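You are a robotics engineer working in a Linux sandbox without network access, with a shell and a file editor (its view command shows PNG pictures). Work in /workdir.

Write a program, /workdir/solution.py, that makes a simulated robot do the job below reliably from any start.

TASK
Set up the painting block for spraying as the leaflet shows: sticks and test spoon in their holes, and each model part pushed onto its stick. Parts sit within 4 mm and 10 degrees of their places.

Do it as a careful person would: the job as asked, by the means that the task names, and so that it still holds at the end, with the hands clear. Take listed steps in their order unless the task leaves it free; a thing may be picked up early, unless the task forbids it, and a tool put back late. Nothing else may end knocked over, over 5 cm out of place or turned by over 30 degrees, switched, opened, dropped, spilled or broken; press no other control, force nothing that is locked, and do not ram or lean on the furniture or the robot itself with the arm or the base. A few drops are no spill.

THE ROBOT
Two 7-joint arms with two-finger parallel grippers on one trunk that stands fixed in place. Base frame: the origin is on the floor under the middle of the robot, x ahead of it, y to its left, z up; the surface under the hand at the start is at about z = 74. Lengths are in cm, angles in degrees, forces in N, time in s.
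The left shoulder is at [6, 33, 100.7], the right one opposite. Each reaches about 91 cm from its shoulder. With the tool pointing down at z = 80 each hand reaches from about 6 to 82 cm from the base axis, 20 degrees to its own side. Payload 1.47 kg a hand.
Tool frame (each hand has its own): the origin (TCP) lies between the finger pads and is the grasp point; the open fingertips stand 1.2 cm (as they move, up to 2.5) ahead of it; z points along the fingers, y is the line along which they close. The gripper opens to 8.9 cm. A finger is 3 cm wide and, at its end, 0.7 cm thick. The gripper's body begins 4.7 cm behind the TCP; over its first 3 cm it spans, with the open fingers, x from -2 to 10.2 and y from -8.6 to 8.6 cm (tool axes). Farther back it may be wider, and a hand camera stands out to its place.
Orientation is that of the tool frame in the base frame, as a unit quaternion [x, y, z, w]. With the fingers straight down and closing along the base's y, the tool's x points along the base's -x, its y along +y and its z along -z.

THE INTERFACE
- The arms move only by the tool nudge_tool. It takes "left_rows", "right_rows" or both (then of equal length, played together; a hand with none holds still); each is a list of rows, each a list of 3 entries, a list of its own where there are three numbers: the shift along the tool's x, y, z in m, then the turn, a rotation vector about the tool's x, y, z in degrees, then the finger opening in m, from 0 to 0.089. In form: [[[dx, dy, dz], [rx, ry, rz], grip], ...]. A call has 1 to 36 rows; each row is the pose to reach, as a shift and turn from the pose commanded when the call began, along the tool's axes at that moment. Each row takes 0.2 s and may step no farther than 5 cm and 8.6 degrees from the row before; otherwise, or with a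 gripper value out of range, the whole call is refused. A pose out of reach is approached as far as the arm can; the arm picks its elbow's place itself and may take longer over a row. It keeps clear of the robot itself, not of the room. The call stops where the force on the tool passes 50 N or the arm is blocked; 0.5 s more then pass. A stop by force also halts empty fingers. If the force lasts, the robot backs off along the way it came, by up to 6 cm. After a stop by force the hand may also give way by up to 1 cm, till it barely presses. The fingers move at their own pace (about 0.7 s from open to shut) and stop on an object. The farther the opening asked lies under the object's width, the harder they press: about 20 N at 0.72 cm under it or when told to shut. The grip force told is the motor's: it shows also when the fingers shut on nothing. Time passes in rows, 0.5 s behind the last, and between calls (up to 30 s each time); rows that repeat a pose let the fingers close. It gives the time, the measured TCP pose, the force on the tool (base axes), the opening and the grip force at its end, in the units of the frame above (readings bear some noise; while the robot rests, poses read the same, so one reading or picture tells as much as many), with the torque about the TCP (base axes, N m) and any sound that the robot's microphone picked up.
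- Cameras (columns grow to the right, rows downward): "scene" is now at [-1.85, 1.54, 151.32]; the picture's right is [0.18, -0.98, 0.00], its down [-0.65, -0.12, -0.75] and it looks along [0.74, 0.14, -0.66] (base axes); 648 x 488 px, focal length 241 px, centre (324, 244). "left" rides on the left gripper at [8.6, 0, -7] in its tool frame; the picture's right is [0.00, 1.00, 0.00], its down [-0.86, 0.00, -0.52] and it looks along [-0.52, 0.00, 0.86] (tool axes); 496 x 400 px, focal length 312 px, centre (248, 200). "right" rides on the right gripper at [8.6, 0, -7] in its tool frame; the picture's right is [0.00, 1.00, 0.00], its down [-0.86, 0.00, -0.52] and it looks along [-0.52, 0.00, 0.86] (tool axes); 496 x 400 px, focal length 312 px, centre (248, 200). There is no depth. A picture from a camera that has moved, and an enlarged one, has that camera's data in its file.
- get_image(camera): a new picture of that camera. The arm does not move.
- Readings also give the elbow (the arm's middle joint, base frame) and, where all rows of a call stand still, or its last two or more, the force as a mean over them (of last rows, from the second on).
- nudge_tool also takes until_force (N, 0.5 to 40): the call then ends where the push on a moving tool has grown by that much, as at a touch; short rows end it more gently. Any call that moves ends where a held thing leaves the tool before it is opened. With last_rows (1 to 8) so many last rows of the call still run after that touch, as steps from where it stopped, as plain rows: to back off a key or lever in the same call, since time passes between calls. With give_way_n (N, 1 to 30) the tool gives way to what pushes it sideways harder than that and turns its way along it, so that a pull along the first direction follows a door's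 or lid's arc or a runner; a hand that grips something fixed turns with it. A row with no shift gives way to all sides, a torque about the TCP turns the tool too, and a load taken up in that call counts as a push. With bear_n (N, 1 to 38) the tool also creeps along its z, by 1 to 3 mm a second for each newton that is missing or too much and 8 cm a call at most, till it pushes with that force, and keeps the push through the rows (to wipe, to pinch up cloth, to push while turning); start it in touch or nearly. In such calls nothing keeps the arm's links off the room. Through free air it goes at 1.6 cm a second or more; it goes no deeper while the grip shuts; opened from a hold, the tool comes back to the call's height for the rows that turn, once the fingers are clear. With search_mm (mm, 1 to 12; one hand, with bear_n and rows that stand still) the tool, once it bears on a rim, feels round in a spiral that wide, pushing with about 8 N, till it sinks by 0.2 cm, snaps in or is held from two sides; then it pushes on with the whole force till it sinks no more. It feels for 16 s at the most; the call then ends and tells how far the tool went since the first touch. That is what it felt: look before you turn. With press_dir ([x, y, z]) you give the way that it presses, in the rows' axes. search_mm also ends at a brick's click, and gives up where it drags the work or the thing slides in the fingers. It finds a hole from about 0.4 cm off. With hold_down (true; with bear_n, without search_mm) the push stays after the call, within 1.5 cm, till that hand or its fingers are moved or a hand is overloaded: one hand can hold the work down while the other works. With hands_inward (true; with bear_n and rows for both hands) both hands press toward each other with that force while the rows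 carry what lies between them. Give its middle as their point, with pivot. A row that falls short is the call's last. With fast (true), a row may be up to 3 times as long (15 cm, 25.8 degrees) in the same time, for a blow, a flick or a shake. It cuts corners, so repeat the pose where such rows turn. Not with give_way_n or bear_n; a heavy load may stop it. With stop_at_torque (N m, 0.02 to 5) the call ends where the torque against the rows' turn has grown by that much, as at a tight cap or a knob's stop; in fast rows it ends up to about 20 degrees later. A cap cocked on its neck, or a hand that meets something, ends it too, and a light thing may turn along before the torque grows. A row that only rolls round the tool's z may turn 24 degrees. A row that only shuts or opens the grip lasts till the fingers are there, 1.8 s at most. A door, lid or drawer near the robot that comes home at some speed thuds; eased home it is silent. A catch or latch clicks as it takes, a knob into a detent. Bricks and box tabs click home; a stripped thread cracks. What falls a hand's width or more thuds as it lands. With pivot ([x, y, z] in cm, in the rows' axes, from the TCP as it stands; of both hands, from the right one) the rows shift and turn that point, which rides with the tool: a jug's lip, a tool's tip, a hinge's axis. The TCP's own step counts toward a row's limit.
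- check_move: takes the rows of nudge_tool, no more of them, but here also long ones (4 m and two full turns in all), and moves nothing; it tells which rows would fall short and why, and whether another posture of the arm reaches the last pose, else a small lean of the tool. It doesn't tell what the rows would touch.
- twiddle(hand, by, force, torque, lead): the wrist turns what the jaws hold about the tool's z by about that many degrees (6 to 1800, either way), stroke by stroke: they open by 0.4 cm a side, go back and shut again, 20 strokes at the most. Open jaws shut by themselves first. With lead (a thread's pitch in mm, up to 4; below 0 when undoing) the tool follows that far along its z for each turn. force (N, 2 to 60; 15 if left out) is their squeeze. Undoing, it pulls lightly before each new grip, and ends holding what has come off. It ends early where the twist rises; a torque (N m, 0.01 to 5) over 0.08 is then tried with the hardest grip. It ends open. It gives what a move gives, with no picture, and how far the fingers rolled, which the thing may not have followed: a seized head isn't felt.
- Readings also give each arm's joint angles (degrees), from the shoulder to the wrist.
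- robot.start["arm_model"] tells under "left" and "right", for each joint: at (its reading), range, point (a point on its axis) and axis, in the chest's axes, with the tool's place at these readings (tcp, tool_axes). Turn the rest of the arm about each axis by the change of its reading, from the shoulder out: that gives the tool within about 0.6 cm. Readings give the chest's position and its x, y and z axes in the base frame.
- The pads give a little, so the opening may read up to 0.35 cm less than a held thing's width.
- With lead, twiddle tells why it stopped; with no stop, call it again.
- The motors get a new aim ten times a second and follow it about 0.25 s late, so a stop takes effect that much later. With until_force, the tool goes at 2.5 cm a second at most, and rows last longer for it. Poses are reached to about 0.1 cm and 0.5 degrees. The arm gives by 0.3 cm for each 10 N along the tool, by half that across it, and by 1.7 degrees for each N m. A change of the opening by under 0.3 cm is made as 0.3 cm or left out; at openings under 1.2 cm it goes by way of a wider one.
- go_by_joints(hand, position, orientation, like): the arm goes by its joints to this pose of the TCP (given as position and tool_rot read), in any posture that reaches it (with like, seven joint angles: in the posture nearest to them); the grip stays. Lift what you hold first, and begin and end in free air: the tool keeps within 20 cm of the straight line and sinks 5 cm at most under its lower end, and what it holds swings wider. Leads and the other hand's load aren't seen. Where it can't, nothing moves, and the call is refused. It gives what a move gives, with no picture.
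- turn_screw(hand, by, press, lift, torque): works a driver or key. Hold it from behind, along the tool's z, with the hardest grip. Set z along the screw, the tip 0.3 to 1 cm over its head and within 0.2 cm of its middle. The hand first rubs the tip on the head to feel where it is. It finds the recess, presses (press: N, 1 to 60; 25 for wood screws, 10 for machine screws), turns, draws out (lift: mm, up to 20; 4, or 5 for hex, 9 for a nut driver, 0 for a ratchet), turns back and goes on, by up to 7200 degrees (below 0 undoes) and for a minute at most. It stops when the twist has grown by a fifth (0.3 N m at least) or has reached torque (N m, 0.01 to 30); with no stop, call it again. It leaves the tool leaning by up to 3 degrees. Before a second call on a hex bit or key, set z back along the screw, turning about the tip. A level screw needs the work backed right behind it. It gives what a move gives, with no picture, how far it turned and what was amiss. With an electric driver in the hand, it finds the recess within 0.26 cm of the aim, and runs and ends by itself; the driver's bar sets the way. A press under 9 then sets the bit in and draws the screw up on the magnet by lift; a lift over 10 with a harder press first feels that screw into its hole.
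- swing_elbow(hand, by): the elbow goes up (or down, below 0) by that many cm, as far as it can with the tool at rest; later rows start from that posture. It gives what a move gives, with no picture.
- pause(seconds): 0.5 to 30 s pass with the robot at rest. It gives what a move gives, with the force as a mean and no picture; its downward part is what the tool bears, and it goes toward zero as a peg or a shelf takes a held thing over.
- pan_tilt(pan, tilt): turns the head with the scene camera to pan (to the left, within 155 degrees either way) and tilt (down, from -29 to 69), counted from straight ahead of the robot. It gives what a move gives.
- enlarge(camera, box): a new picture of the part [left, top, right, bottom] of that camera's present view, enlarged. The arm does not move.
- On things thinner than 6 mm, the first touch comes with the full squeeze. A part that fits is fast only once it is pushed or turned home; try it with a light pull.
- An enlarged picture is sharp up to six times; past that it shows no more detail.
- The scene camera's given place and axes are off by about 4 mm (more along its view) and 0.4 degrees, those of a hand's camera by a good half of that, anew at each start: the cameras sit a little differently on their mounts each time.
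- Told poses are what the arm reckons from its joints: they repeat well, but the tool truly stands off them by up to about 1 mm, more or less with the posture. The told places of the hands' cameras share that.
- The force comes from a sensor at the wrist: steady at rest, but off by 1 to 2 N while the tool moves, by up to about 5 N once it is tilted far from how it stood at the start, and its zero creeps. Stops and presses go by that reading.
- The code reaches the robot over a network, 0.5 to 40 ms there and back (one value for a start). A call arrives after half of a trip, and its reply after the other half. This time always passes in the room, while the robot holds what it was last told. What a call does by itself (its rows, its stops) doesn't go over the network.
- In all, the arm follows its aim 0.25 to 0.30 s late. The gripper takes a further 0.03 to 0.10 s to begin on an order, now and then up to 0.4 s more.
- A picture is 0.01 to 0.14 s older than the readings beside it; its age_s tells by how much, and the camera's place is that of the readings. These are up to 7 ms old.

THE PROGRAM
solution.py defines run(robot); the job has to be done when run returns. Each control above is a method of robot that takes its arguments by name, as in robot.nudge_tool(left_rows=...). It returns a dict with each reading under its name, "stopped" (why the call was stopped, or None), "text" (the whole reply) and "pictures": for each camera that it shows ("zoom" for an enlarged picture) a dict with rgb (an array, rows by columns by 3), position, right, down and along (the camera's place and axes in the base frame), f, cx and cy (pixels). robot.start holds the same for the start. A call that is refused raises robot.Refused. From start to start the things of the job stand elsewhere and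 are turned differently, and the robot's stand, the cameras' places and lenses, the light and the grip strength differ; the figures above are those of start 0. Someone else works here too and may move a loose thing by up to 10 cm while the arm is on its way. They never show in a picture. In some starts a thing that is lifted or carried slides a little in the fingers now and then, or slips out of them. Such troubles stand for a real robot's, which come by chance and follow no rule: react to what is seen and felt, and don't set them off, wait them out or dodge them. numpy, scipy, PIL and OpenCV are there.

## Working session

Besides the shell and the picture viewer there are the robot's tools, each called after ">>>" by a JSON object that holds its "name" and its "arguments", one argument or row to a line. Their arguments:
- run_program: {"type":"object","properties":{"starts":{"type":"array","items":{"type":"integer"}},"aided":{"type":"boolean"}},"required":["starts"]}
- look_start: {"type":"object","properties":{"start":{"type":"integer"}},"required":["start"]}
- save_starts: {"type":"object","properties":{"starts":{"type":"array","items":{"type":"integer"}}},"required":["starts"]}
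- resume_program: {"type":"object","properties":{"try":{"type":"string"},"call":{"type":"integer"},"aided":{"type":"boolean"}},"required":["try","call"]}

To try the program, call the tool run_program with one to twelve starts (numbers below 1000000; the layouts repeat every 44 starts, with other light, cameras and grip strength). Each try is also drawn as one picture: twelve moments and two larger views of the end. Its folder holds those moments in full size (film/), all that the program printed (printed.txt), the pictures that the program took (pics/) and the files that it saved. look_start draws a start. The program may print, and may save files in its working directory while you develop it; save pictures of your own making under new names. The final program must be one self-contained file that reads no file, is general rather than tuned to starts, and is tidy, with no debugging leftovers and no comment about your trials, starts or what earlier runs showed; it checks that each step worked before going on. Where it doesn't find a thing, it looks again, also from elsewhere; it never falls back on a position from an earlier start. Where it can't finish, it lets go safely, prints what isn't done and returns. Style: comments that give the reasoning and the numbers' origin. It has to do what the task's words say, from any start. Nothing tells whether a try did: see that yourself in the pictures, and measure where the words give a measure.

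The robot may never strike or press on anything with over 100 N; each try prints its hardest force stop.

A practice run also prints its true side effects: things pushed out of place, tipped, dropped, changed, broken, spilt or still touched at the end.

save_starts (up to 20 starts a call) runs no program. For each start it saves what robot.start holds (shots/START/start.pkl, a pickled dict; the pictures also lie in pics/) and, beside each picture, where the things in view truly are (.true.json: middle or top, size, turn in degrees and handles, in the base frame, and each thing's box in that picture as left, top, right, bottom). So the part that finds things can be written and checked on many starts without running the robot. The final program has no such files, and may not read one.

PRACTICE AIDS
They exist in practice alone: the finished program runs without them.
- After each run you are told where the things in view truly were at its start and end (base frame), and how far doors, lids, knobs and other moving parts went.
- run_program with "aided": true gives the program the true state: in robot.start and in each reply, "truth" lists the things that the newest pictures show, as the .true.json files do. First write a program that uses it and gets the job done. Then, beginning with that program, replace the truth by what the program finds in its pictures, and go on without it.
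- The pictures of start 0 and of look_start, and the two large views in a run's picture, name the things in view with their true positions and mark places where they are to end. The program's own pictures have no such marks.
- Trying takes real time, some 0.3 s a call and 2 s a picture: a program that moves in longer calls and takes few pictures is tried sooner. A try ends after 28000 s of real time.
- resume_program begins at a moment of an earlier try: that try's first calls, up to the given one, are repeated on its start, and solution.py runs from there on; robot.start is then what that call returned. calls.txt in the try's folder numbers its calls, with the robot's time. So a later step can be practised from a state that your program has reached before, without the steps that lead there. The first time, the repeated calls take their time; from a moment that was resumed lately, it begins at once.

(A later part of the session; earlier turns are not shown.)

View /workdir/dev/endmont_a.png

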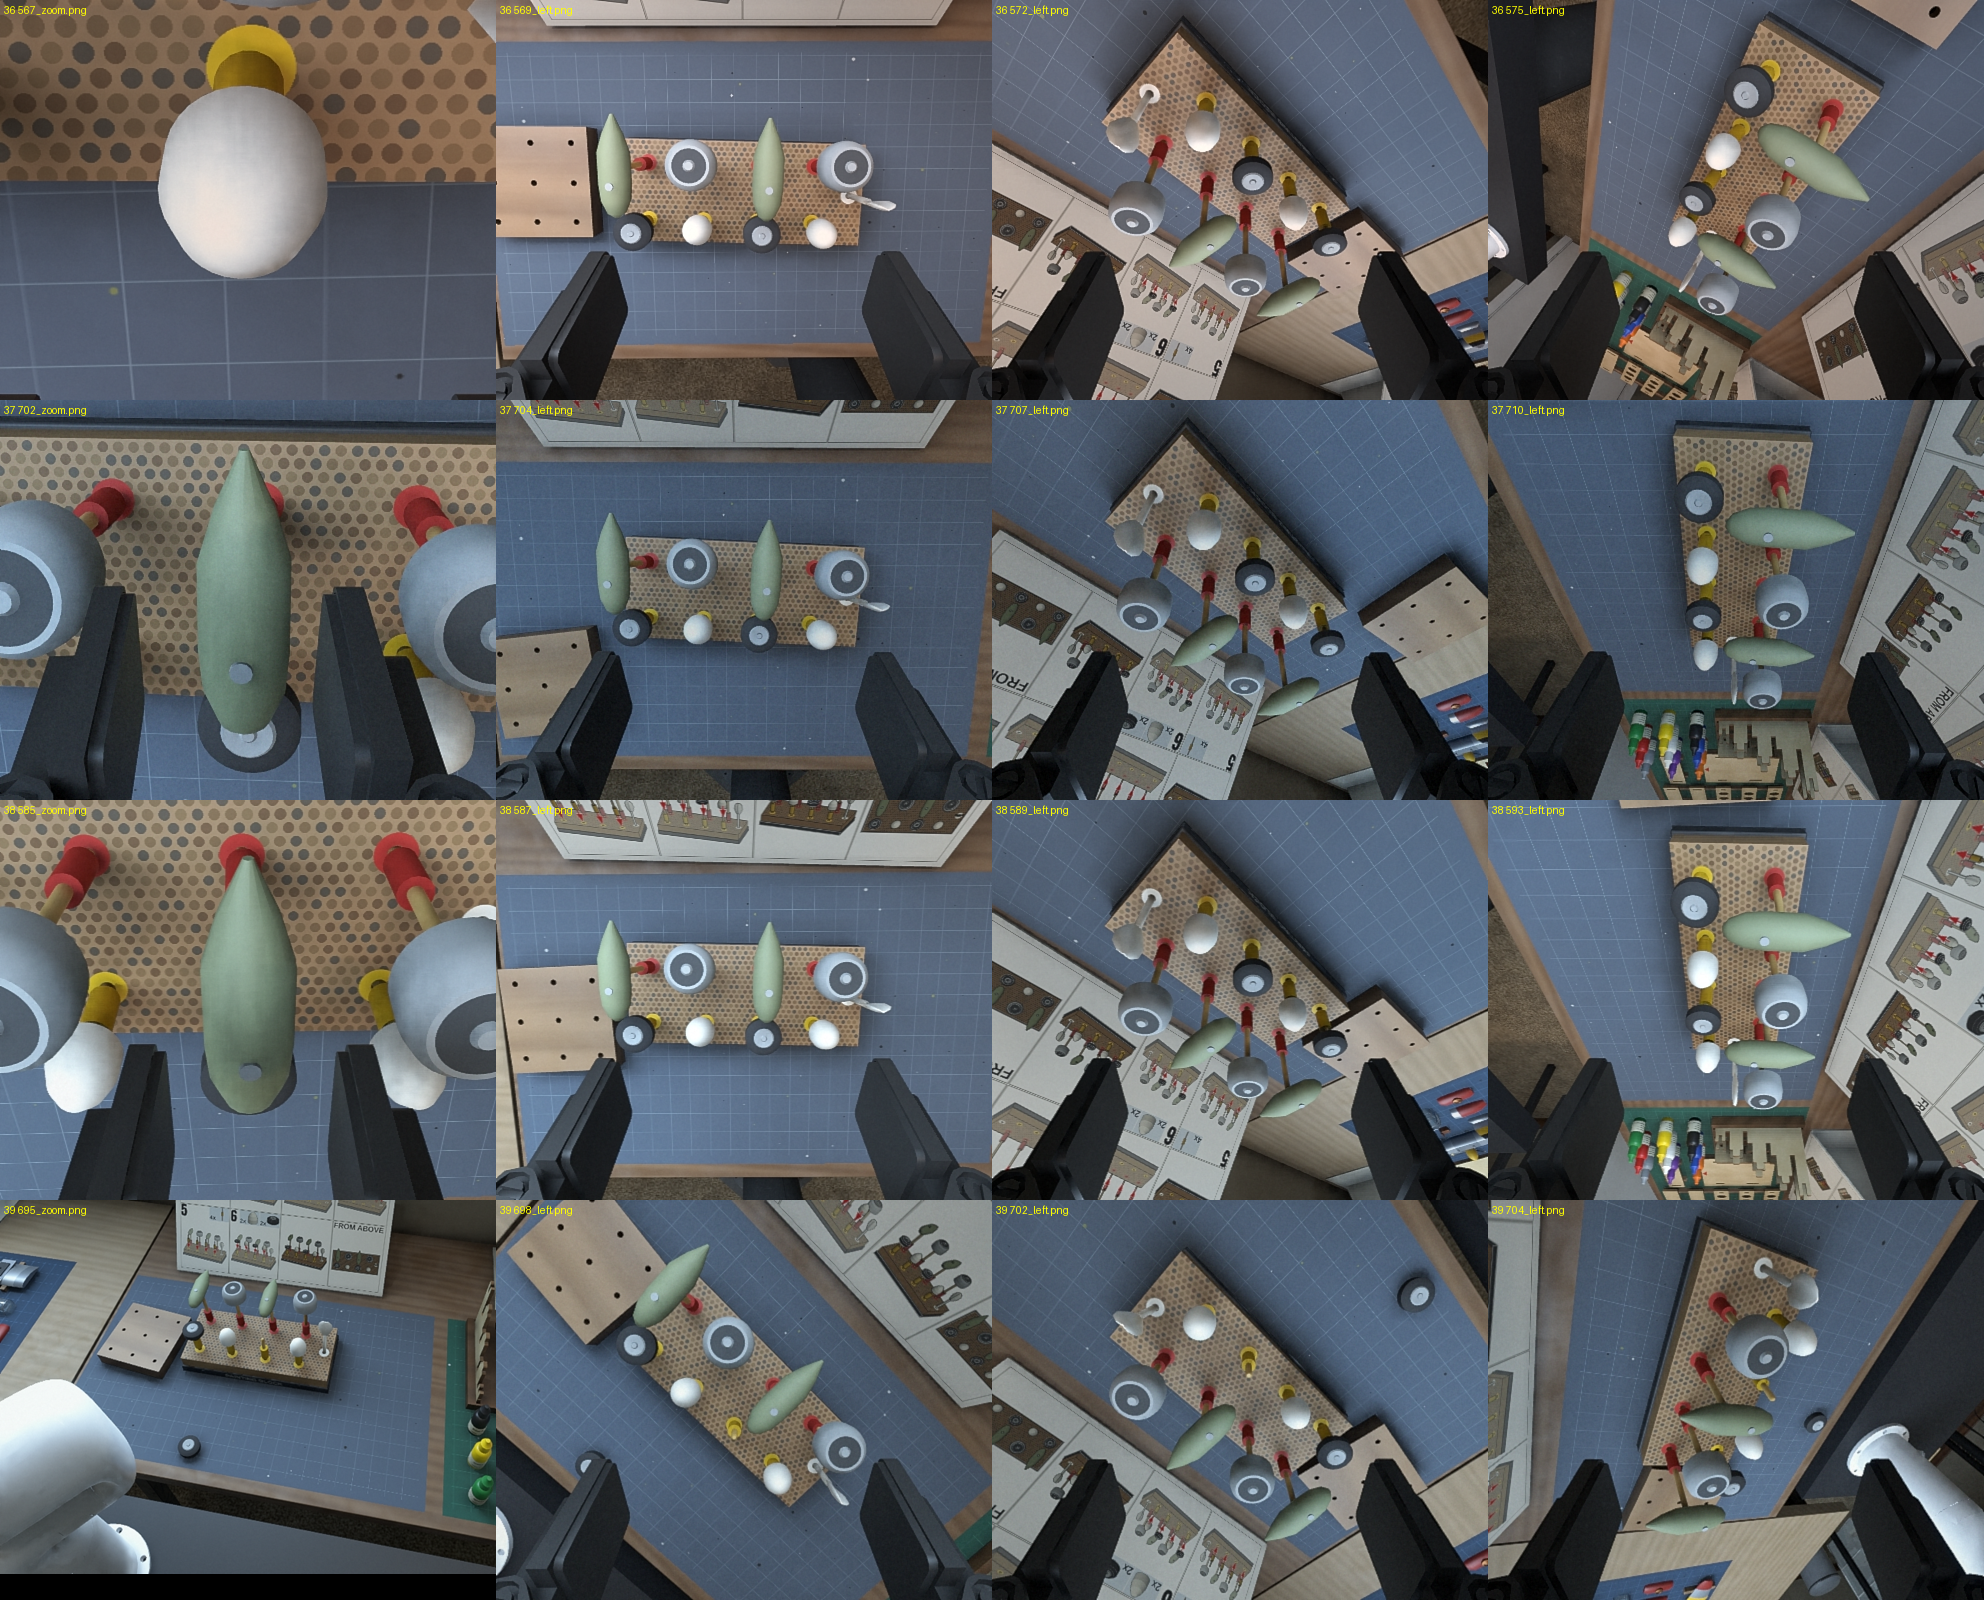

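View /workdir/dev/endmont.png

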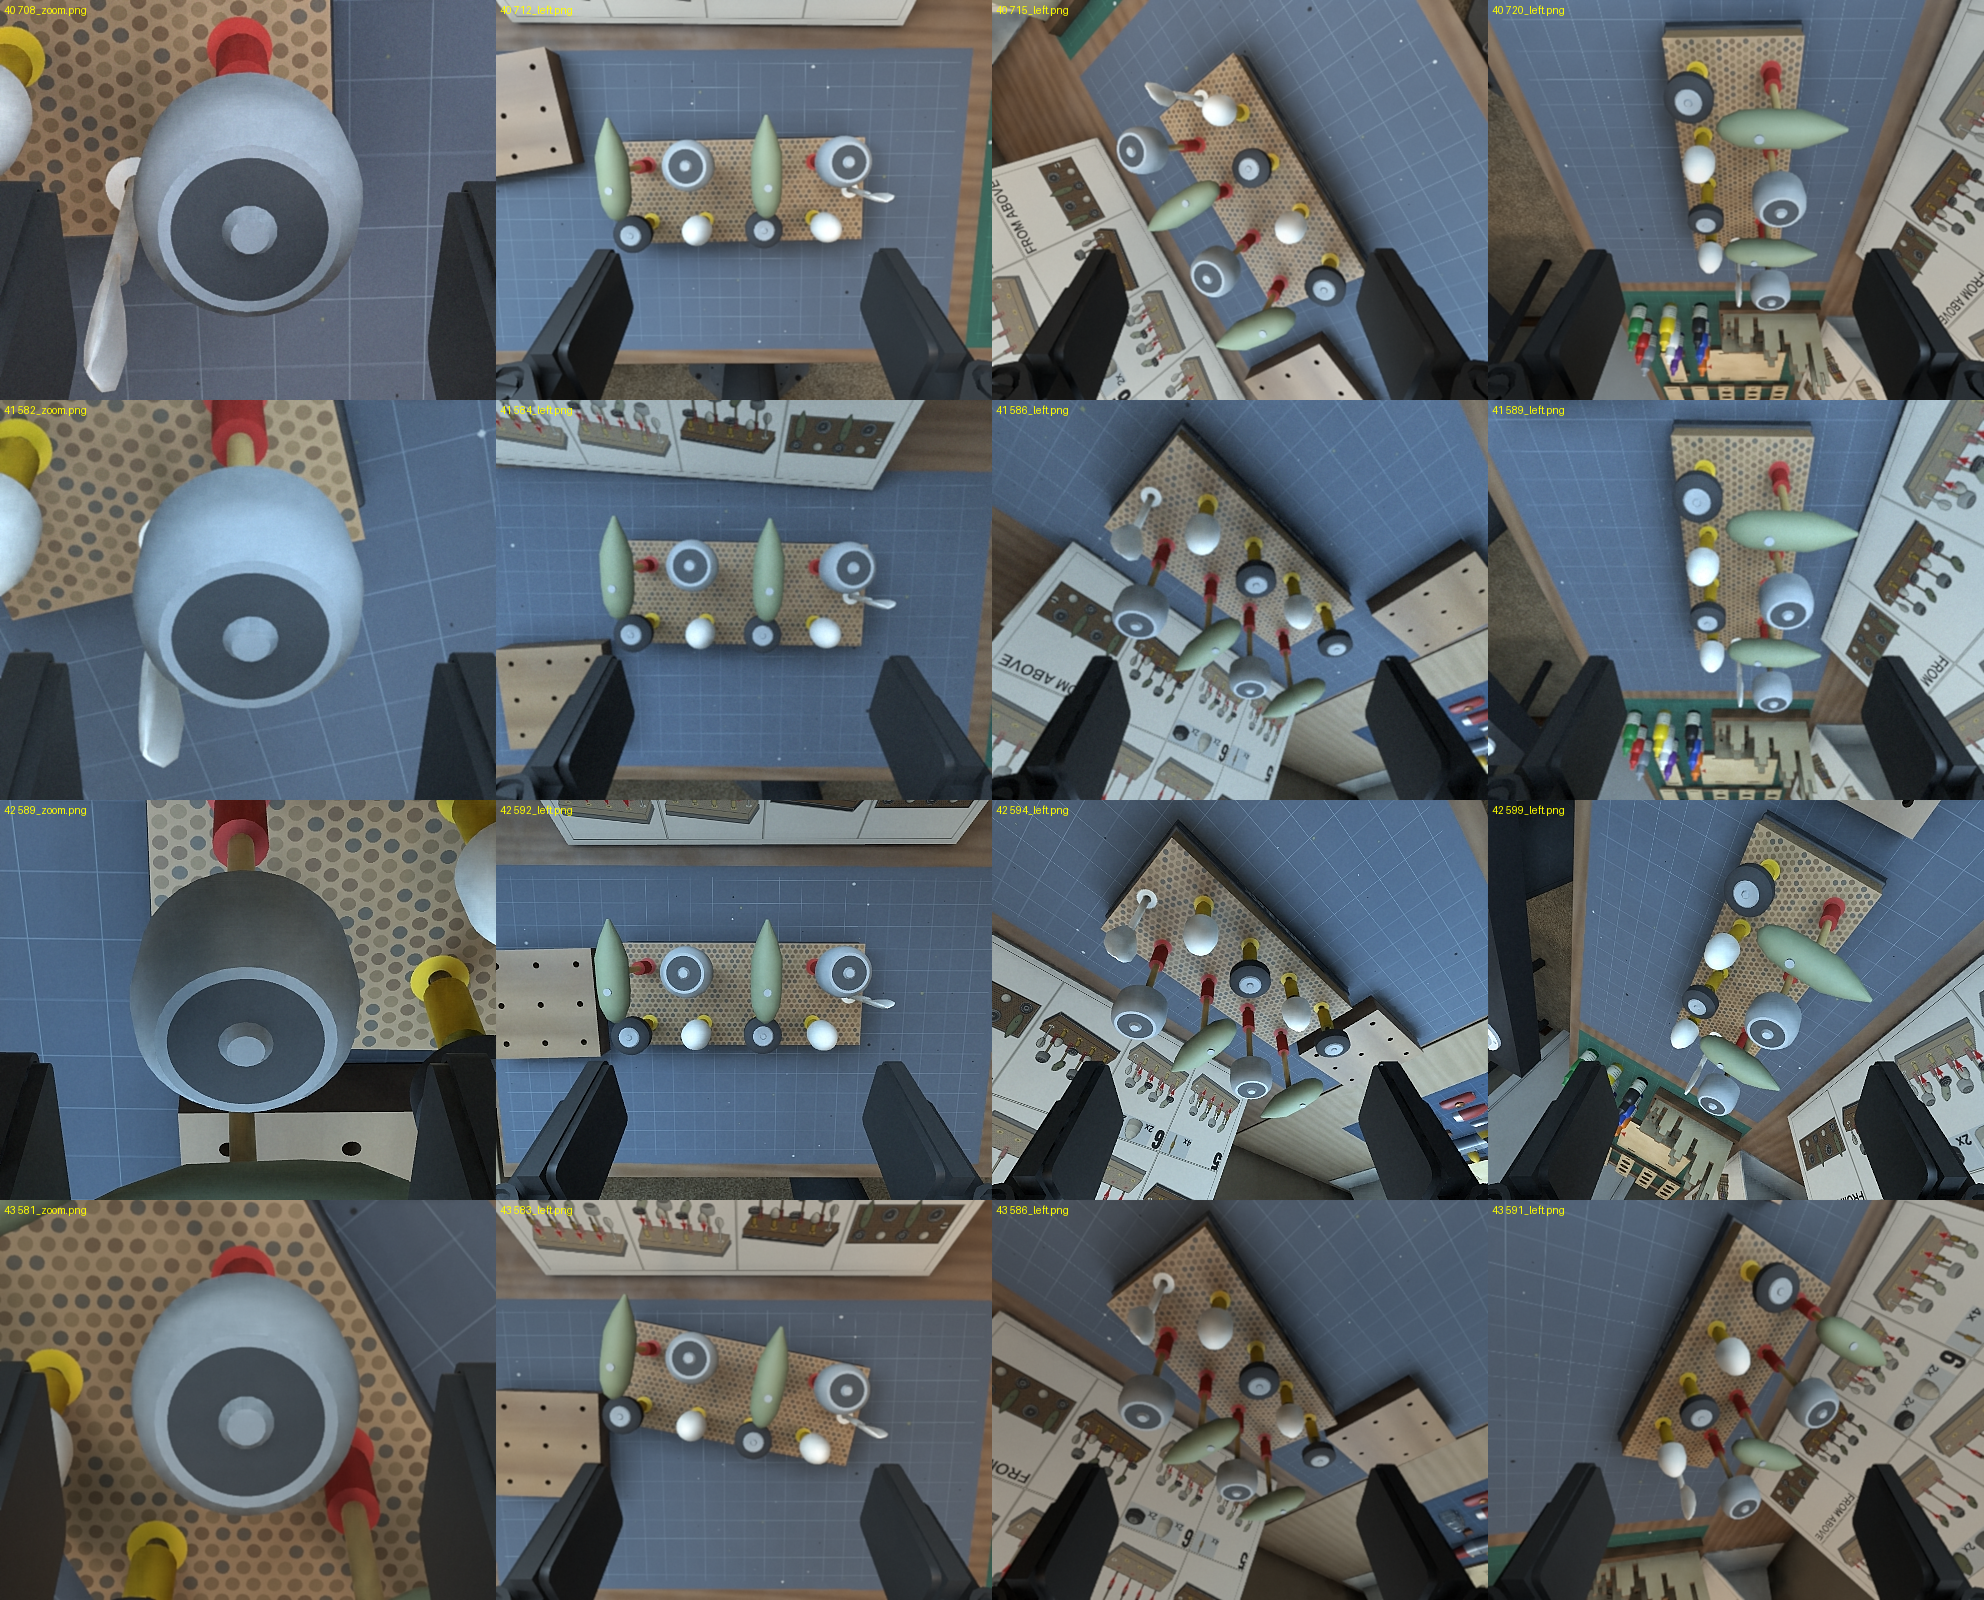

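```bash
cd /workdir; cat dev/src/50_arm.py
```

```text
# ---------------------------------------------------------------------- arms

class Trouble(Exception):
    """A step did not work; the text says what was seen or felt."""


OVER_ALL = TABLE + 16  # the filled block is 14.3 high
PADS_GIVE = .38  # the opening may read 0.35 under a held thing's width
ROW_SHIFT, ROW_TURN, MAX_ROWS = 4.5, 8.0, 36  # just inside the limits of nudge_tool


def take_picture(robot, name, mount, camera=None, point=None, span=None):
    """A whole picture or, given the camera's present view, `span` cm of it round a point, enlarged."""
    if camera is None:
        return View.of(robot.get_image(camera=name)['pictures'][name], mount)
    half = camera.size / 2 * np.clip(span * camera.scale(point) / camera.size[1], 1 / 6, 1)
    middle = np.clip(camera.project(point), half, camera.size - half)
    corners = [int(round(value)) for value in (*(middle - half), *(middle + half))]
    return View.of(robot.enlarge(camera=name, box=corners)['pictures']['zoom'], mount)


class Arm:
    """One arm with its gripper and camera."""

    def __init__(self, robot, side):
        self.robot, self.side = robot, side
        self.mirror = 1 if side == 'right' else -1
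        start, model = robot.start, robot.start['arm_model'][side]
        chest = shift(start['chest position'])
        chest[:3, :3] = np.transpose(start['chest axes'])
        self.zero = np.array(model['at'])
        self.pivots = apply(chest, model['point'])
        self.axes = np.array(model['axis']) @ chest[:3, :3].T
        self.axes /= length(self.axes)[:, None]
        self.zero_tool = shift(model['tcp'])
        self.zero_tool[:3, :3] = np.transpose(model['tool_axes'])
        self.zero_tool = chest @ self.zero_tool
        self.mount = np.eye(4)
        self.opening = start[side + '_gripper_width']
        self.load = self.hold = self.grip = None  # the thing held, how, and its pose in the tool frame
        self.parked = False
        self.snags = []  # tool poses at which something went wrong
        self.note(start)

    def note(self, reply):
        self.pose = shift(reply[self.side + '_position'])
        self.pose[:3, :3] = Rotation.from_quat(reply[self.side + '_tool_rot']).as_matrix()
        self.joints = np.array(reply[self.side + '_joint angles'])
        self.width = reply[self.side + '_gripper_width']
        return reply

    # Kinematics

    def forward(self, joints):
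        """Tool poses, joint axes and points on them, for rows of joint angles."""
        moved, axes, pivots = shift(np.zeros((len(joints), 3))), [], []
        for axis, pivot, angles in zip(self.axes, self.pivots, (joints - self.zero).T):
            axes.append(moved[:, :3, :3] @ axis)
            pivots.append(moved[:, :3, :3] @ pivot + origin(moved))
            moved = moved @ shift(pivot) @ turn(axis, angles) @ shift(-pivot)
        return moved @ self.zero_tool, np.stack(axes, 1), np.stack(pivots, 1)

    def solve(self, poses):
        """Joint angles for tool poses with the elbow straight up (joint 3 at zero), and the miss."""
        wrist = origin(poses) - 25 * poses[:, :3, 2] - self.pivots[0]
        joints = np.tile([0.0, 20, 0, 80, 0, 70, 0], (len(poses), 1))
        joints[:, 0] = self.mirror * np.degrees(np.arctan2(wrist[:, 1], wrist[:, 0]))
        left = inverse(self.forward(joints)[0]) @ poses
        joints[:, 6] = self.mirror * np.degrees(
            np.arctan2(left[:, 1, 0] - left[:, 0, 1], left[:, 0, 0] + left[:, 1, 1]))
        for _ in range(14):  # damped least squares, in which a radian counts as 30 cm
            tool, axes, pivots = self.forward(joints)
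            twist = np.cross(tool[:, :3, :3], poses[:, :3, :3], axis=1).sum(2) / 2
            miss = np.hstack([origin(poses) - origin(tool), 30 * twist])
            slopes = np.concatenate([np.cross(axes, origin(tool)[:, None] - pivots), 30 * axes], 2)
            slopes[:, 2] = 0
            step = slopes @ np.linalg.solve(slopes.transpose(0, 2, 1) @ slopes + 4 * np.eye(6), miss[..., None])
            step = np.degrees(step[..., 0])
            joints += step / np.maximum(1, np.abs(step).max(1, keepdims=True) / 20)
            joints[:, 6] = wrap(joints[:, 6])
        return joints, np.abs(poses - tool).max((1, 2))

    def strain(self, joints, miss):
        """A cost that grows toward a stretched elbow (joint 4), a straight or folded wrist (6)
        and the end of the wrist's roll (7), and is infinite close to them."""
        elbow, wrist, roll = joints[:, 3], joints[:, 5], np.abs(joints[:, 6])
        nearness = np.array([ramp(elbow, 62, 44), ramp(elbow, 145, 165), ramp(wrist, 30, 10),
                             ramp(wrist, 110, 135), ramp(roll, 110, 160)])
        return np.where((miss < .1) & (nearness.max(0) < 1), 3 * (nearness ** 2).sum(0), np.inf)

    def effort(self, poses, opening, obstacles, least_gap=.25):
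        """The cost of holding the tool at each pose: strain, and want of room for hand and wrist."""
        joints, miss = self.solve(poses)
        cost = self.strain(joints, miss)
        able = np.isfinite(cost)
        if able.any():
            points, radii = hand_balls(opening)
            pivots = self.forward(joints[able])[2]
            elbow, wrist, flange = pivots[:, 3], pivots[:, 5], pivots[:, 6]
            behind = flange - 9 * poses[able, :3, 2]
            links = np.stack([flange, behind, wrist, .75 * wrist + .25 * elbow, (wrist + elbow) / 2], 1)
            points = np.concatenate([spread_over(poses[able], points), links], 1)
            radii = np.append(radii, [5.5, 6.5, 7, 7, 7])
            gap = clearance(points, radii, obstacles)
            gap = np.minimum(gap, (points[..., 2] - radii - TABLE)[:, radii > 0].min(1))
            cost[able] += np.where(gap > least_gap, 8 * ramp(gap, 1.3, .25) ** 2 + ramp(gap, 2, 1) / 2, np.inf)
            # Fingers that meet the table before their load does have to let it drop the rest.
            drop = np.maximum(TABLE - points[..., 2].min(1), 0)
            cost[able] += np.where(drop < .9, 6 * drop, np.inf)
        for snag in self.snags:
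            off = inverse(snag) @ poses
            cost += 4 * (length(origin(off)) < 8) * (length(rotvec(off)) < 25)
        return cost

    # Moving

    def play(self, poses, until_force=None):
        """One row for each pose; returns whether a touch or a block stopped the arm."""
        options = {'until_force': until_force} if until_force else {}
        while len(poses):
            steps = inverse(self.pose) @ poses[:MAX_ROWS]
            turns = rotvec(steps)
            count = max(1, int(np.cumprod(length(turns) < 150).sum()))  # rotation vectors jump at 180
            rows = [[(origin(step) / 100).tolist(), vector.tolist(), float(self.opening) / 100]
                    for step, vector in zip(steps[:count], turns)]
            reply = self.note(self.robot.nudge_tool(**{self.side + '_rows': rows}, **options))
            if self.load and not self.holds():
                raise Trouble(f'the {self.load.kind.name} has left the fingers')
            if reply['stopped']:
                return True
            poses = poses[count:]
        return False

    def line(self, target, pace=ROW_SHIFT, until_force=None):
        """Straight to a pose at `pace` cm a row; returns whether it was stopped."""
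        way, vector = origin(target) - origin(self.pose), rotvec(inverse(self.pose) @ target)
        count = int(max(length(way) / pace, length(vector) / ROW_TURN)) + 1
        parts = np.arange(1, count + 1) / count
        return self.play(shift(parts[:, None] * way) @ self.pose @ turn(vector, parts), until_force)

    def reach(self, target, pace=ROW_SHIFT):
        """Like line, through what should be free air."""
        if self.line(target, pace):
            self.give_up(target, f'the {self.side} hand met something')
        if not self.is_at(target):
            self.give_up(target, f'the {self.side} arm fell short of its aim')

    def is_at(self, target):
        return length(origin(self.pose) - origin(target)) < .6 and length(rotvec(inverse(self.pose) @ target)) < 3

    def give_up(self, target, text):
        self.snags.append(target)
        raise Trouble(text)

    def set_fingers(self, opening):
        self.opening = min(opening, WIDE)
        self.play(np.array([self.pose] * 2))

    def holds(self):
        return self.width > self.hold.width - PADS_GIVE

    def outer_points(self):
        """The hand and its load as points in the tool frame."""
        points = hand_balls(max(self.opening, self.width))[0]
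        if self.load:
            points = np.vstack([points, apply(self.grip, self.load.kind.points)])
        return points

    def overhead(self, pose):
        """The pose raised until hand and load are over all the work. The arm's reach is shorter
        up there, so they lean toward the shoulder, about their lower end, as far as that needs."""
        points, axis = self.outer_points(), np.cross(origin(pose) - self.pivots[0], Z)
        leans = np.arange(0, 43, 3)
        poses = about(min(apply(pose, points), key=Z.dot), turn(axis / length(axis), leans)) @ pose
        poses[:, 2, 3] += np.maximum(0, OVER_ALL - spread_over(poses, points)[..., 2].min(1))
        return poses[np.argmin(self.strain(*self.solve(poses)) + leans / 3)]

    def rise(self):
        target = self.overhead(self.pose)
        if target[2, 3] > self.pose[2, 3] + .5:
            self.line(target, 2.0)

    def by_joints(self, target):
        self.note(self.robot.go_by_joints(
            hand=self.side, position=origin(target).tolist(),
            orientation=Rotation.from_matrix(target[:3, :3]).as_quat().tolist(),
            like=np.clip(self.solve(target[None])[0][0], -174, 174).tolist()))

    def travel(self, target, obstacles):
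        """To a pose over the work. Blending the joint angles turns the wrist the way that it can go;
        the path is raised wherever it would sag or pass a leaflet."""
        self.rise()
        self.parked = False
        first, last = self.solve(np.array([self.pose, target]))[0]
        parts = np.linspace(0, 1, 241)
        path = self.forward(first + parts[:, None] * (last - first))[0]
        points = spread_over(path, self.outer_points())
        lift = OVER_ALL - points[..., 2].min(1)
        for column in obstacles:
            if column[6] > OVER_ALL - 2:
                lift = np.maximum(lift, ((beside(points, column) < 1) * (column[6] + 1.5 - points[..., 2])).max(1))
        lift = (lift - 60 * np.abs(parts - parts[:, None])).max(1)  # ramps, no steps
        path[:, 2, 3] += np.clip(lift, 0, 150 * np.minimum(parts, 1 - parts))
        path[-1] = target
        rows = [self.pose]
        for pose, following in zip(path, path[1:]):
            step = inverse(rows[-1]) @ following
            if length(origin(step)) > ROW_SHIFT or length(rotvec(step)) > ROW_TURN - .5:
                rows.append(pose)
        if self.play(np.array(rows[1:] + [target] * 2)):
            raise Trouble(f'the {self.side} arm was stopped on its way')
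        if np.abs(self.joints - last).max() > 25:  # the robot has let the elbow swing out
            self.by_joints(target)
        if not self.is_at(target):
            self.reach(target)

    def park(self, obstacles=None):
        """Out to its own side, clear of the other arm and of the head camera's view of the mat."""
        target = upright(35, -50, 110, 150) @ DOWN if self.side == 'right' else upright(30, 65, 110, 230) @ DOWN
        if obstacles is None:
            self.rise()
            self.by_joints(target)
        elif not self.parked:
            self.travel(target, obstacles)
        self.parked = True

    # Looking

    def camera(self, pose, hiding):
        """The hand camera as it would be with the tool at a pose."""
        own = [(hand_solids(round(self.width, 2)), pose)]
        if self.load:
            own.append((self.load.kind.solids, pose @ self.grip))
        return Camera(pose @ HAND_CAMERA @ self.mount, 312.5, (248, 200), (496, 400), own + list(hiding))

    def look(self, hiding, point=None, span=None):
        camera = self.camera(self.pose, hiding)
        view = take_picture(self.robot, self.side, self.mount, None if point is None else camera, point, span)
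        view.hiding = camera.hiding
        return view

    def viewpoints(self, point, distances, obstacles):
        """Tool poses from which the camera faces a point, with their cost; steep, near views are cheap."""
        cameras = np.array([shift(point) @ turn(Z, heading) @ turn(Y, slant) @ DOWN @ upright(0, 0, -distance, roll)
                            for distance in distances for slant in (8, 25, 42)
                            for heading in range(0, 360, 45) for roll in range(0, 360, 30)])
        poses = cameras @ inverse(HAND_CAMERA)
        cost = self.effort(poses, WIDE, obstacles) + length(origin(poses) - point) / 4
        cost += 8 * (1 + cameras[:, 2, 2]) + 2 * (1 + poses[:, 2, 2])
        able = np.isfinite(cost) & (spread_over(poses, hand_balls(WIDE)[0])[..., 2].min(1) > OVER_ALL)
        return poses[able], cost[able]
```

```bash
cd /workdir; cat dev/src/60_plan.py; cat dev/src/40_room.py; sed -n 450,659p runs/033_start39/calls.txt | tr '\n' ';'
```

```text
# ------------------------------------------------------------------ planning

PICK_SLACKS = ((1.4, 0), (.7, 4))  # how much wider than a thing the fingers open, and the cost of that
RELEASE_SLACK = 1.0
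STRAIGHT_LIFT = 3.8  # a stick is out of the deepest hole, with 1 cm to spare
TILTS = (-56, -48, -40, -32, -26, -20, -15, -10, -5, 0, 5, 10, 16, 24, 32, 40)  # below 0 raises the camera
STEEPEST = 58  # the most that the tool may lean; beyond that the wrist nears the table

Plan = namedtuple('Plan', 'cost arm thing hold opening pick place')  # pick and place are tool poses
NO_PLAN = Plan(np.inf, *[None] * 6)


def pad_depth(slope, height, across, width):
    """How far from the pads' end a point `across` from their middle lies, if their lowest corner
    is `height` under it; `slope` tells how steeply each of the tool's axes points down."""
    drop = (PAD_CORNER * np.hypot(slope[0], slope[2]) + abs(slope[0]) * (PAD_HALF - PAD_CORNER)
            - slope[0] * across + abs(slope[1]) * (width / 2 + 2 * PAD_THICK))
    return PAD_CORNER + (height - drop) / slope[2]


def unrolled(thing):
    """The turn about its length that levels a fallen tank or spoon. Both are round where they are
    taken, so it doesn't matter to the fingers how they have rolled."""
    x, y, z = thing.pose[2, :3]
    if stands(thing.pose) or not thing.kind.keyed:
        return np.eye(4)
    return turn(X, -np.degrees(np.arctan2(y, z))) if thing.kind is TANK else turn(Z, -np.degrees(np.arctan2(x, y)))


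def fits_in_hand(points, width):
    """Whether a thing's points, in the tool frame, stay off the palm and let the pads close to a width."""
    x, y, z = points.T
    between_pads = (np.abs(x) < PAD_HALF) & (z < fingertip(width))
    return z.min() > PALM + .4 and np.all(np.abs(y[between_pads]) < width / 2 + .1)


def grips(thing, hold):
    """The ways to take a thing by a hold: their cost, and its pose in the tool frame."""
    kind, standing = thing.kind, stands(thing.pose)
    if kind is SPOON and not standing and hold.width > SHAFT:
        return  # the bowl's rim lies too flat on the table
    spins = (0,) if kind.on_end(thing.pose) else (0, 180)
    rolls = (0, -6, 6, -11, 11) if kind is TANK and not hold.spin else (0,)
    floor = hold.floor if standing else kind.lowest(thing.pose) + .05
    height = apply(np.eye(4) if standing else thing.pose, hold.point)[2] - floor
    dislike = hold.cost if standing or hold.width > SHAFT else 12  # a shaft on the table leaves the pads little
    level = unrolled(thing)
    for spin, tilt, roll in itertools.product(spins, TILTS if standing else range(0, 360, 6), rolls):
        attitude = level @ turn(Z, spin + hold.spin) @ turn(X, roll) @ turn(Y, -tilt) @ DOWN
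        slope = -(attitude if standing else thing.pose @ attitude)[2, :3]
        lean = np.degrees(np.arccos(np.clip(slope[2], -1, 1)))
        if lean > STEEPEST or abs(slope[1]) > .25:
            continue
        natural = (PAD_HALF - PAD_CORNER) * np.clip(slope[0] / .57, -1, 1)  # toward the lower corner
        # Near an edge of the pads a thing leaves more room on that side, but a part may twist out.
        for across in (natural, -1, 1) if standing else (natural, 0, -1.2, 1.2):
            cost = dislike + (lean / 24) ** 2 + (roll / 6) ** 2 + abs(across - natural)
            cost += 6 * (kind in PARTS and across not in (natural, 0))
            deepest = min(1.5, pad_depth(slope, height, across, hold.width))
            for depth in {deepest} if standing else {deepest, min(deepest, .7), min(deepest, .33)}:
                held = inverse(shift(hold.point) @ attitude @ shift([-across, 0, depth - fingertip(hold.width)]))
                if depth > .15 and fits_in_hand(apply(held, kind.points), hold.width):
                    yield cost + 3 * (min(deepest, .9) - min(depth, .9)), held


def alike(thing):
    """The poses that are as good as the thing's own: a round thing on its end may be turned at will."""
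    return thing.pose @ turn(Z, np.arange(0, 360, 10 if thing.kind.on_end(thing.pose) else 360))


def all_alike(things):
    return np.reshape([alike(thing) for thing in things], (-1, 4, 4))


def points_down(tools):
    """Which tool poses lean no more than STEEPEST and have the two pads about level with each other."""
    return (tools[..., 2, 2] < -np.cos(np.radians(STEEPEST))) & (np.abs(tools[..., 2, 1]) < .3)


def tool_costs(arm, poses, held, opening, obstacles):
    """The cost of having a thing at each pose (columns) in each grip (rows), and of lifting it from there."""
    tools = poses @ inverse(held)[:, None]
    cost = np.full(tools.shape[:2], np.inf)
    able = points_down(tools)
    if able.any():
        cost[able] = arm.effort(tools[able], opening, obstacles)
    able = np.isfinite(cost)
    if able.any():
        cost[able] += arm.strain(*arm.solve(shift(STRAIGHT_LIFT * Z) @ tools[able]))
    return cost


def plan_moves(arms, things, goals, obstacles, limit=np.inf, extra=0):
    """For each of some things in one stance, the cheapest way for one hand to take it to one of the
    goal poses, each of which adds its `extra` cost. Ways that cost over `limit`, or clearly more
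    than the best of all, are not looked for."""
    sources, plans = all_alike(things), [NO_PLAN] * len(things)
    if not len(sources) or not len(goals):
        return plans
    batches, size = [], max(800 // (len(goals) + len(sources) + 6), 1)
    for hold in things[0].kind.holds:
        options = [(cost, held) for cost, held in grips(things[0], hold) if points_down(goals @ inverse(held)).any()]
        options.sort(key=lambda option: option[0])
        for arm, first in itertools.product(arms, range(0, len(options), size)):
            cost, held = map(np.array, zip(*options[first:first + size]))
            batches.append((cost + arm.parked / 2, held, arm, hold))
    for cost, held, arm, hold in sorted(batches, key=lambda batch: batch[0][0]):
        if cost[0] + np.min(extra) >= limit - .3:
            break
        picking = np.zeros((len(cost), len(sources), len(PICK_SLACKS)))
        placing = np.zeros((len(cost), len(goals))) + extra
        for poses in sorted((goals, sources), key=len):  # the side with fewer poses rules out most grips sooner
            able = cost + picking.min((1, 2)) + placing.min(1) < limit
            if poses is goals:
                placing[able] += tool_costs(arm, goals, held[able], hold.opening(RELEASE_SLACK), obstacles)
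            else:
                picking[able] = np.dstack([tool_costs(arm, sources, held[able], hold.opening(slack), obstacles) + risk
                                           for slack, risk in PICK_SLACKS])
        totals = picking + (cost + placing.min(1))[:, None, None]
        for i, (thing, own) in enumerate(zip(things, np.split(totals, len(things), 1))):
            if own.min() < min(limit, plans[i].cost):
                grip, source, slack = np.unravel_index(own.argmin(), own.shape)
                pick, place = np.array([alike(thing)[source], goals[placing[grip].argmin()]]) @ inverse(held[grip])
                plans[i] = Plan(own.min(), arm, thing, hold, hold.opening(PICK_SLACKS[slack][0]), pick, place)
        limit = min(limit, totals.min() + 2 * (len(things) > 1))
    return plans


def plan_drags(arms, thing, options, obstacles):
    """The cheapest way for shut fingertips to press on the top of a thing's bulk and draw it along
    a level way. The options are pairs of a way and its own cost."""
    points, best = apply(thing.pose, thing.kind.solids[0].points), NO_PLAN
    top = points[points[:, 2] > points[:, 2].max() - .05]
    tops = shift(np.vstack([top[::len(top) // 8 + 1], top.mean(0)]) + PAD_CORNER * Z)
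    corner = PAD_HALF - PAD_CORNER
    touches = [turn(Y, -tilt) @ DOWN @ shift([-across, 0, PAD_CORNER - TIP]) for tilt in (-40, -20, 0, 20, 40)
               for across in ([np.sign(tilt) * corner] if tilt else np.linspace(-corner, corner, 7))]
    tools = (tops[:, None, None] @ turn(Z, np.arange(0, 360, 15))[:, None] @ touches).reshape(-1, 4, 4)
    tips = spread_over(tools, TIP * Z[None])[:, 0] - top.mean(0)
    for arm in arms:
        pressing = arm.effort(tools, 0, obstacles) / 4 + 20 * (1 + tools[:, 2, 2]) + length(tips)
        for way, extra in options:
            # A round thing rolls only while it stays under the fingertips, so they begin far back.
            cost = pressing + extra + 3 * np.maximum(tips @ way / length(way), -corner)
            for part in (1, .67, .33):
                able = cost < best.cost
                if able.any():
                    cost[able] += arm.effort(shift(part * way) @ tools[able], 0, obstacles) / 12
            if cost.min() < best.cost:
                best = Plan(cost.min(), arm, thing, None, 0, tools[cost.argmin()], shift(way) @ tools[cost.argmin()])
    return best


# ------------------------------------------------------------ room for a hand
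# A hand comes and goes from above, so an obstacle is a column from the table up to its top.

def columns(bodies):
    """Columns round the (solids, pose): middle, direction, half length and width, corner radius, top."""
    rows = []
    for solids, pose in bodies:
        for solid in solids:
            points = apply(pose, solid.points)
            rounded, top = len(points) > 8, points[:, 2].max()
            for depth, lower in ((.5, 0), (99, .4)) if rounded else ((99, 0),):  # round things taper upward
                middle, size, angle = cv2.minAreaRect(points[points[:, 2] > top - depth, :2].astype(np.float32))
                radius = rounded * min(size) / 2
                rows.append((*middle, np.radians(angle), size[0] / 2 - radius, size[1] / 2 - radius,
                             radius, top - lower))
    return rows


def beside(points, column):
    """The level distance of points from a column."""
    x, y, angle, half_a, half_b, radius, _ = column
    dx, dy = points[..., 0] - x, points[..., 1] - y
    a = np.abs(dx * np.cos(angle) + dy * np.sin(angle)) - half_a
    b = np.abs(dy * np.cos(angle) - dx * np.sin(angle)) - half_b
    return np.sqrt(np.maximum(a, 0) ** 2 + np.maximum(b, 0) ** 2) - radius


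def surroundings(points, obstacles, level):
    """For points on a level: the gap to the nearest column that rises above it, and the room for
    a hand, to which tall columns count as nearer. More room than 6.5 is of no use."""
    obstacles = np.array([column for column in obstacles if column[6] > level + .5])
    gaps = beside(points[..., None, :], obstacles.T)
    return gaps.min(-1), np.minimum((gaps - np.minimum(obstacles[:, 6] - level, 14) / 4).min(-1), 6.5)


def clearance(points, radii, obstacles, enough=2.0):
    """For each set of balls (sets by balls by 3), the least gap to the obstacles."""
    gaps, obstacles = np.full(len(points), enough), np.reshape(obstacles, (-1, 7))
    for first in range(0, len(radii), 50):  # a few neighbouring balls come near few columns
        some, radius = points[:, first:first + 50], radii[first:first + 50]
        low, high = some.min(1), some.max(1)
        reach = enough + radius.max()
        near = beside((low + high)[:, None] / 2, obstacles.T) < length((high - low)[:, None, :2]) / 2 + reach
        near &= low[:, 2:] < obstacles[:, 6] + reach
        for index in np.flatnonzero(near.any(0)):
            sets, column = near[:, index], obstacles[index]
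            aside, over = np.maximum(beside(some[sets], column), 0), np.maximum(some[sets, :, 2] - column[6], 0)
            gaps[sets] = np.minimum(gaps[sets], (np.sqrt(aside ** 2 + over ** 2) - radius).min(1))
    return gaps


@functools.lru_cache
def hand_solids(opening):
    return [box(*sides) for sides in finger_boxes(opening)]


@functools.lru_cache
def hand_balls(opening):
    """Balls over the hand's surface in the tool frame. Its bulk gets a margin, its fingers none."""
    points, radii = [], []
    for boxes, spacing, radius in ((finger_boxes(opening), .8, 0), (BODY_BOXES, 1.5, .3)):
        for sides in boxes:
            lines = [np.linspace(a, b, int(np.ceil((b - a) / spacing)) + 1) for a, b in sides]
            grid = np.array(list(itertools.product(*lines)))
            grid = grid[np.any((grid == grid.min(0)) | (grid == grid.max(0)), axis=1)]
            points.append(grid)
            radii.append(np.full(len(grid), float(radius)))
    return np.concatenate(points), np.concatenate(radii)


def spread_over(poses, points):
    """The points of a frame for each of many poses of it."""
    return points @ poses[:, :3, :3].transpose(0, 2, 1) + origin(poses)[:, None]


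def leaflet_steps(pose):
    """A leaflet as a flight of steps, so that a hand may reach in before its slope."""
    return [box((x, x + 1), (-21, 21), (0, (x + 1) * np.sqrt(3))) for x in range(15)], pose


def neighbouring_work(mat):
    """The paint rack kit on the right of the mat: bottles, the rack's base and steps, its leaflet."""
    kit = [box((-16, -2), (-70, -36.2), (0, 5.2)), box((-15.5, -2.5), (-70, -36.7), (0, 7.7)),
           box((-.3, 18.3), (-70, -35.7), (0, 1.2))]
    kit += [box((x, x + 3), (-70, -37.3), (0, 6.8 + .45 * x)) for x in range(0, 18, 3)]
    return [(kit, shift(mat)), leaflet_steps(shift(mat + [19, -63, 0]))]
450 835.0 s enlarge;451 835.9 s nudge_tool;452 837.5 s nudge_tool;453 837.5 s enlarge;454 839.9 s nudge_tool;455 841.3 s nudge_tool;456 842.6 s nudge_tool;457 844.7 s nudge_tool;458 847.7 s nudge_tool;459 849.0 s go_by_joints;460 849.0 s get_image;461 849.2 s enlarge;462 850.0 s enlarge;463 851.4 s nudge_tool;464 852.5 s nudge_tool;465 852.5 s enlarge;466 853.3 s enlarge;467 855.5 s nudge_tool;468 859.8 s nudge_tool;469 860.8 s nudge_tool;470 862.0 s nudge_tool;471 863.1 s nudge_tool;472 864.5 s nudge_tool;473 865.8 s nudge_tool;474 867.0 s nudge_tool;475 867.0 s enlarge;476 872.5 s nudge_tool;477 873.9 s go_by_joints;478 879.0 s nudge_tool;479 881.2 s nudge_tool;480 886.4 s nudge_tool;481 888.8 s nudge_tool;482 888.8 s get_image;483 888.8 s enlarge;484 898.3 s nudge_tool;485 900.6 s nudge_tool;486 905.8 s nudge_tool;487 908.2 s nudge_tool;488 908.2 s get_image;489 908.2 s enlarge;490 917.0 s nudge_tool;491 919.2 s nudge_tool;492 924.4 s nudge_tool;493 926.7 s nudge_tool;494 926.7 s get_image;495 926.8 s enlarge;496 936.0 s nudge_tool;497 938.2 s nudge_tool;498 943.4 s nudge_tool;499 945.7 s nudge_tool;500 945.8 s get_image;501 945.8 s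 enlarge;502 955.3 s nudge_tool;503 957.5 s nudge_tool;504 963.5 s nudge_tool;505 965.9 s nudge_tool;506 965.9 s get_image;507 965.9 s enlarge;508 975.3 s nudge_tool;509 977.9 s go_by_joints;510 977.9 s enlarge;511 978.8 s nudge_tool;512 980.3 s nudge_tool;513 980.3 s enlarge;514 983.0 s nudge_tool;515 984.1 s nudge_tool;516 985.5 s nudge_tool;517 987.8 s nudge_tool;518 989.7 s nudge_tool;519 989.7 s get_image;520 989.9 s enlarge;521 990.7 s enlarge;522 992.1 s nudge_tool;523 993.3 s nudge_tool;524 993.3 s enlarge;525 994.1 s enlarge;526 996.5 s nudge_tool;527 1001.0 s nudge_tool;528 1002.0 s nudge_tool;529 1003.4 s nudge_tool;530 1004.5 s nudge_tool;531 1005.9 s nudge_tool;532 1007.2 s nudge_tool;533 1008.3 s nudge_tool;534 1008.3 s enlarge;535 1013.5 s nudge_tool;536 1015.2 s go_by_joints;537 1018.9 s nudge_tool;538 1020.7 s go_by_joints;539 1020.7 s get_image;540 1026.0 s nudge_tool;541 1027.8 s nudge_tool;542 1029.3 s go_by_joints;543 1029.3 s get_image;544 1032.5 s nudge_tool;545 1032.5 s get_image;546 1048.9 s nudge_tool;547 1048.9 s get_image;548 1049.1 s enlarge;549 1050.1 s nudge_tool;550 1050.9 s nudge_tool;551 1050.9 s enlarge;552 1053.6 s nudge_tool;553 1055.3 s nudge_tool;554 1056.3 s nudge_tool;555 1058.1 s nudge_tool;556 1059.2 s nudge_tool;557 1060.6 s nudge_tool;558 1061.9 s nudge_tool;559 1061.9 s enlarge;560 1069.2 s nudge_tool;561 1070.4 s nudge_tool;562 1071.7 s go_by_joints;563 1076.9 s nudge_tool;564 1079.1 s nudge_tool;565 1084.3 s nudge_tool;566 1086.8 s nudge_tool;567 1086.8 s get_image;568 1086.8 s enlarge;569 1094.9 s nudge_tool;570 1097.1 s nudge_tool;571 1103.1 s nudge_tool;572 1106.3 s nudge_tool;573 1106.3 s get_image;574 1106.3 s enlarge;575 1115.3 s nudge_tool;576 1117.7 s nudge_tool;577 1123.7 s nudge_tool;578 1126.0 s nudge_tool;579 1126.0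 s get_image;580 1126.1 s enlarge;581 1134.8 s nudge_tool;582 1137.0 s nudge_tool;583 1142.2 s nudge_tool;584 1144.7 s nudge_tool;585 1144.8 s get_image;586 1144.8 s enlarge;587 1153.2 s nudge_tool;588 1155.4 s nudge_tool;589 1161.4 s nudge_tool;590 1163.8 s nudge_tool;591 1163.8 s get_image;592 1163.8 s enlarge;593 1168.9 s nudge_tool;594 1170.7 s go_by_joints;595 1170.7 s get_image;596 1176.1 s nudge_tool;597 1177.9 s nudge_tool;598 1179.5 s go_by_joints;599 1179.5 s get_image;600 1182.6 s nudge_tool;601 1182.6 s get_image;602 1203.7 s nudge_tool;603 1205.2 s go_by_joints;604 1211.2 s nudge_tool;605 1213.3 s nudge_tool;606 1219.4 s nudge_tool;607 1221.7 s nudge_tool;608 1221.8 s get_image;609 1221.8 s enlarge;610 1230.5 s nudge_tool;611 1232.8 s nudge_tool;612 1238.0 s nudge_tool;613 1240.3 s nudge_tool;614 1240.3 s get_image;615 1240.3 s enlarge;616 1248.7 s nudge_tool;617 1251.7 s nudge_tool;618 1257.7 s nudge_tool;619 1260.1 s nudge_tool;620 1260.1 s get_image;621 1260.1 s enlarge;622 1269.1 s nudge_tool;623 1271.3 s nudge_tool;624 1277.5 s nudge_tool;625 1279.9 s nudge_tool;626 1279.9 s get_image;627 1279.9 s enlarge;628 1288.6 s nudge_tool;629 1291.0 s nudge_tool;630 1296.2 s nudge_tool;631 1298.5 s nudge_tool;632 1298.5 s get_image;633 1298.6 s enlarge;634 1303.7 s nudge_tool;635 1305.5 s go_by_joints;636 1305.5 s get_image;637 1310.8 s nudge_tool;638 1312.6 s nudge_tool;639 1314.1 s go_by_joints;640 1314.1 s get_image;641 1317.3 s nudge_tool;642 1317.3 s get_image;643 1335.3 s nudge_tool;644 1336.8 s go_by_joints;
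```

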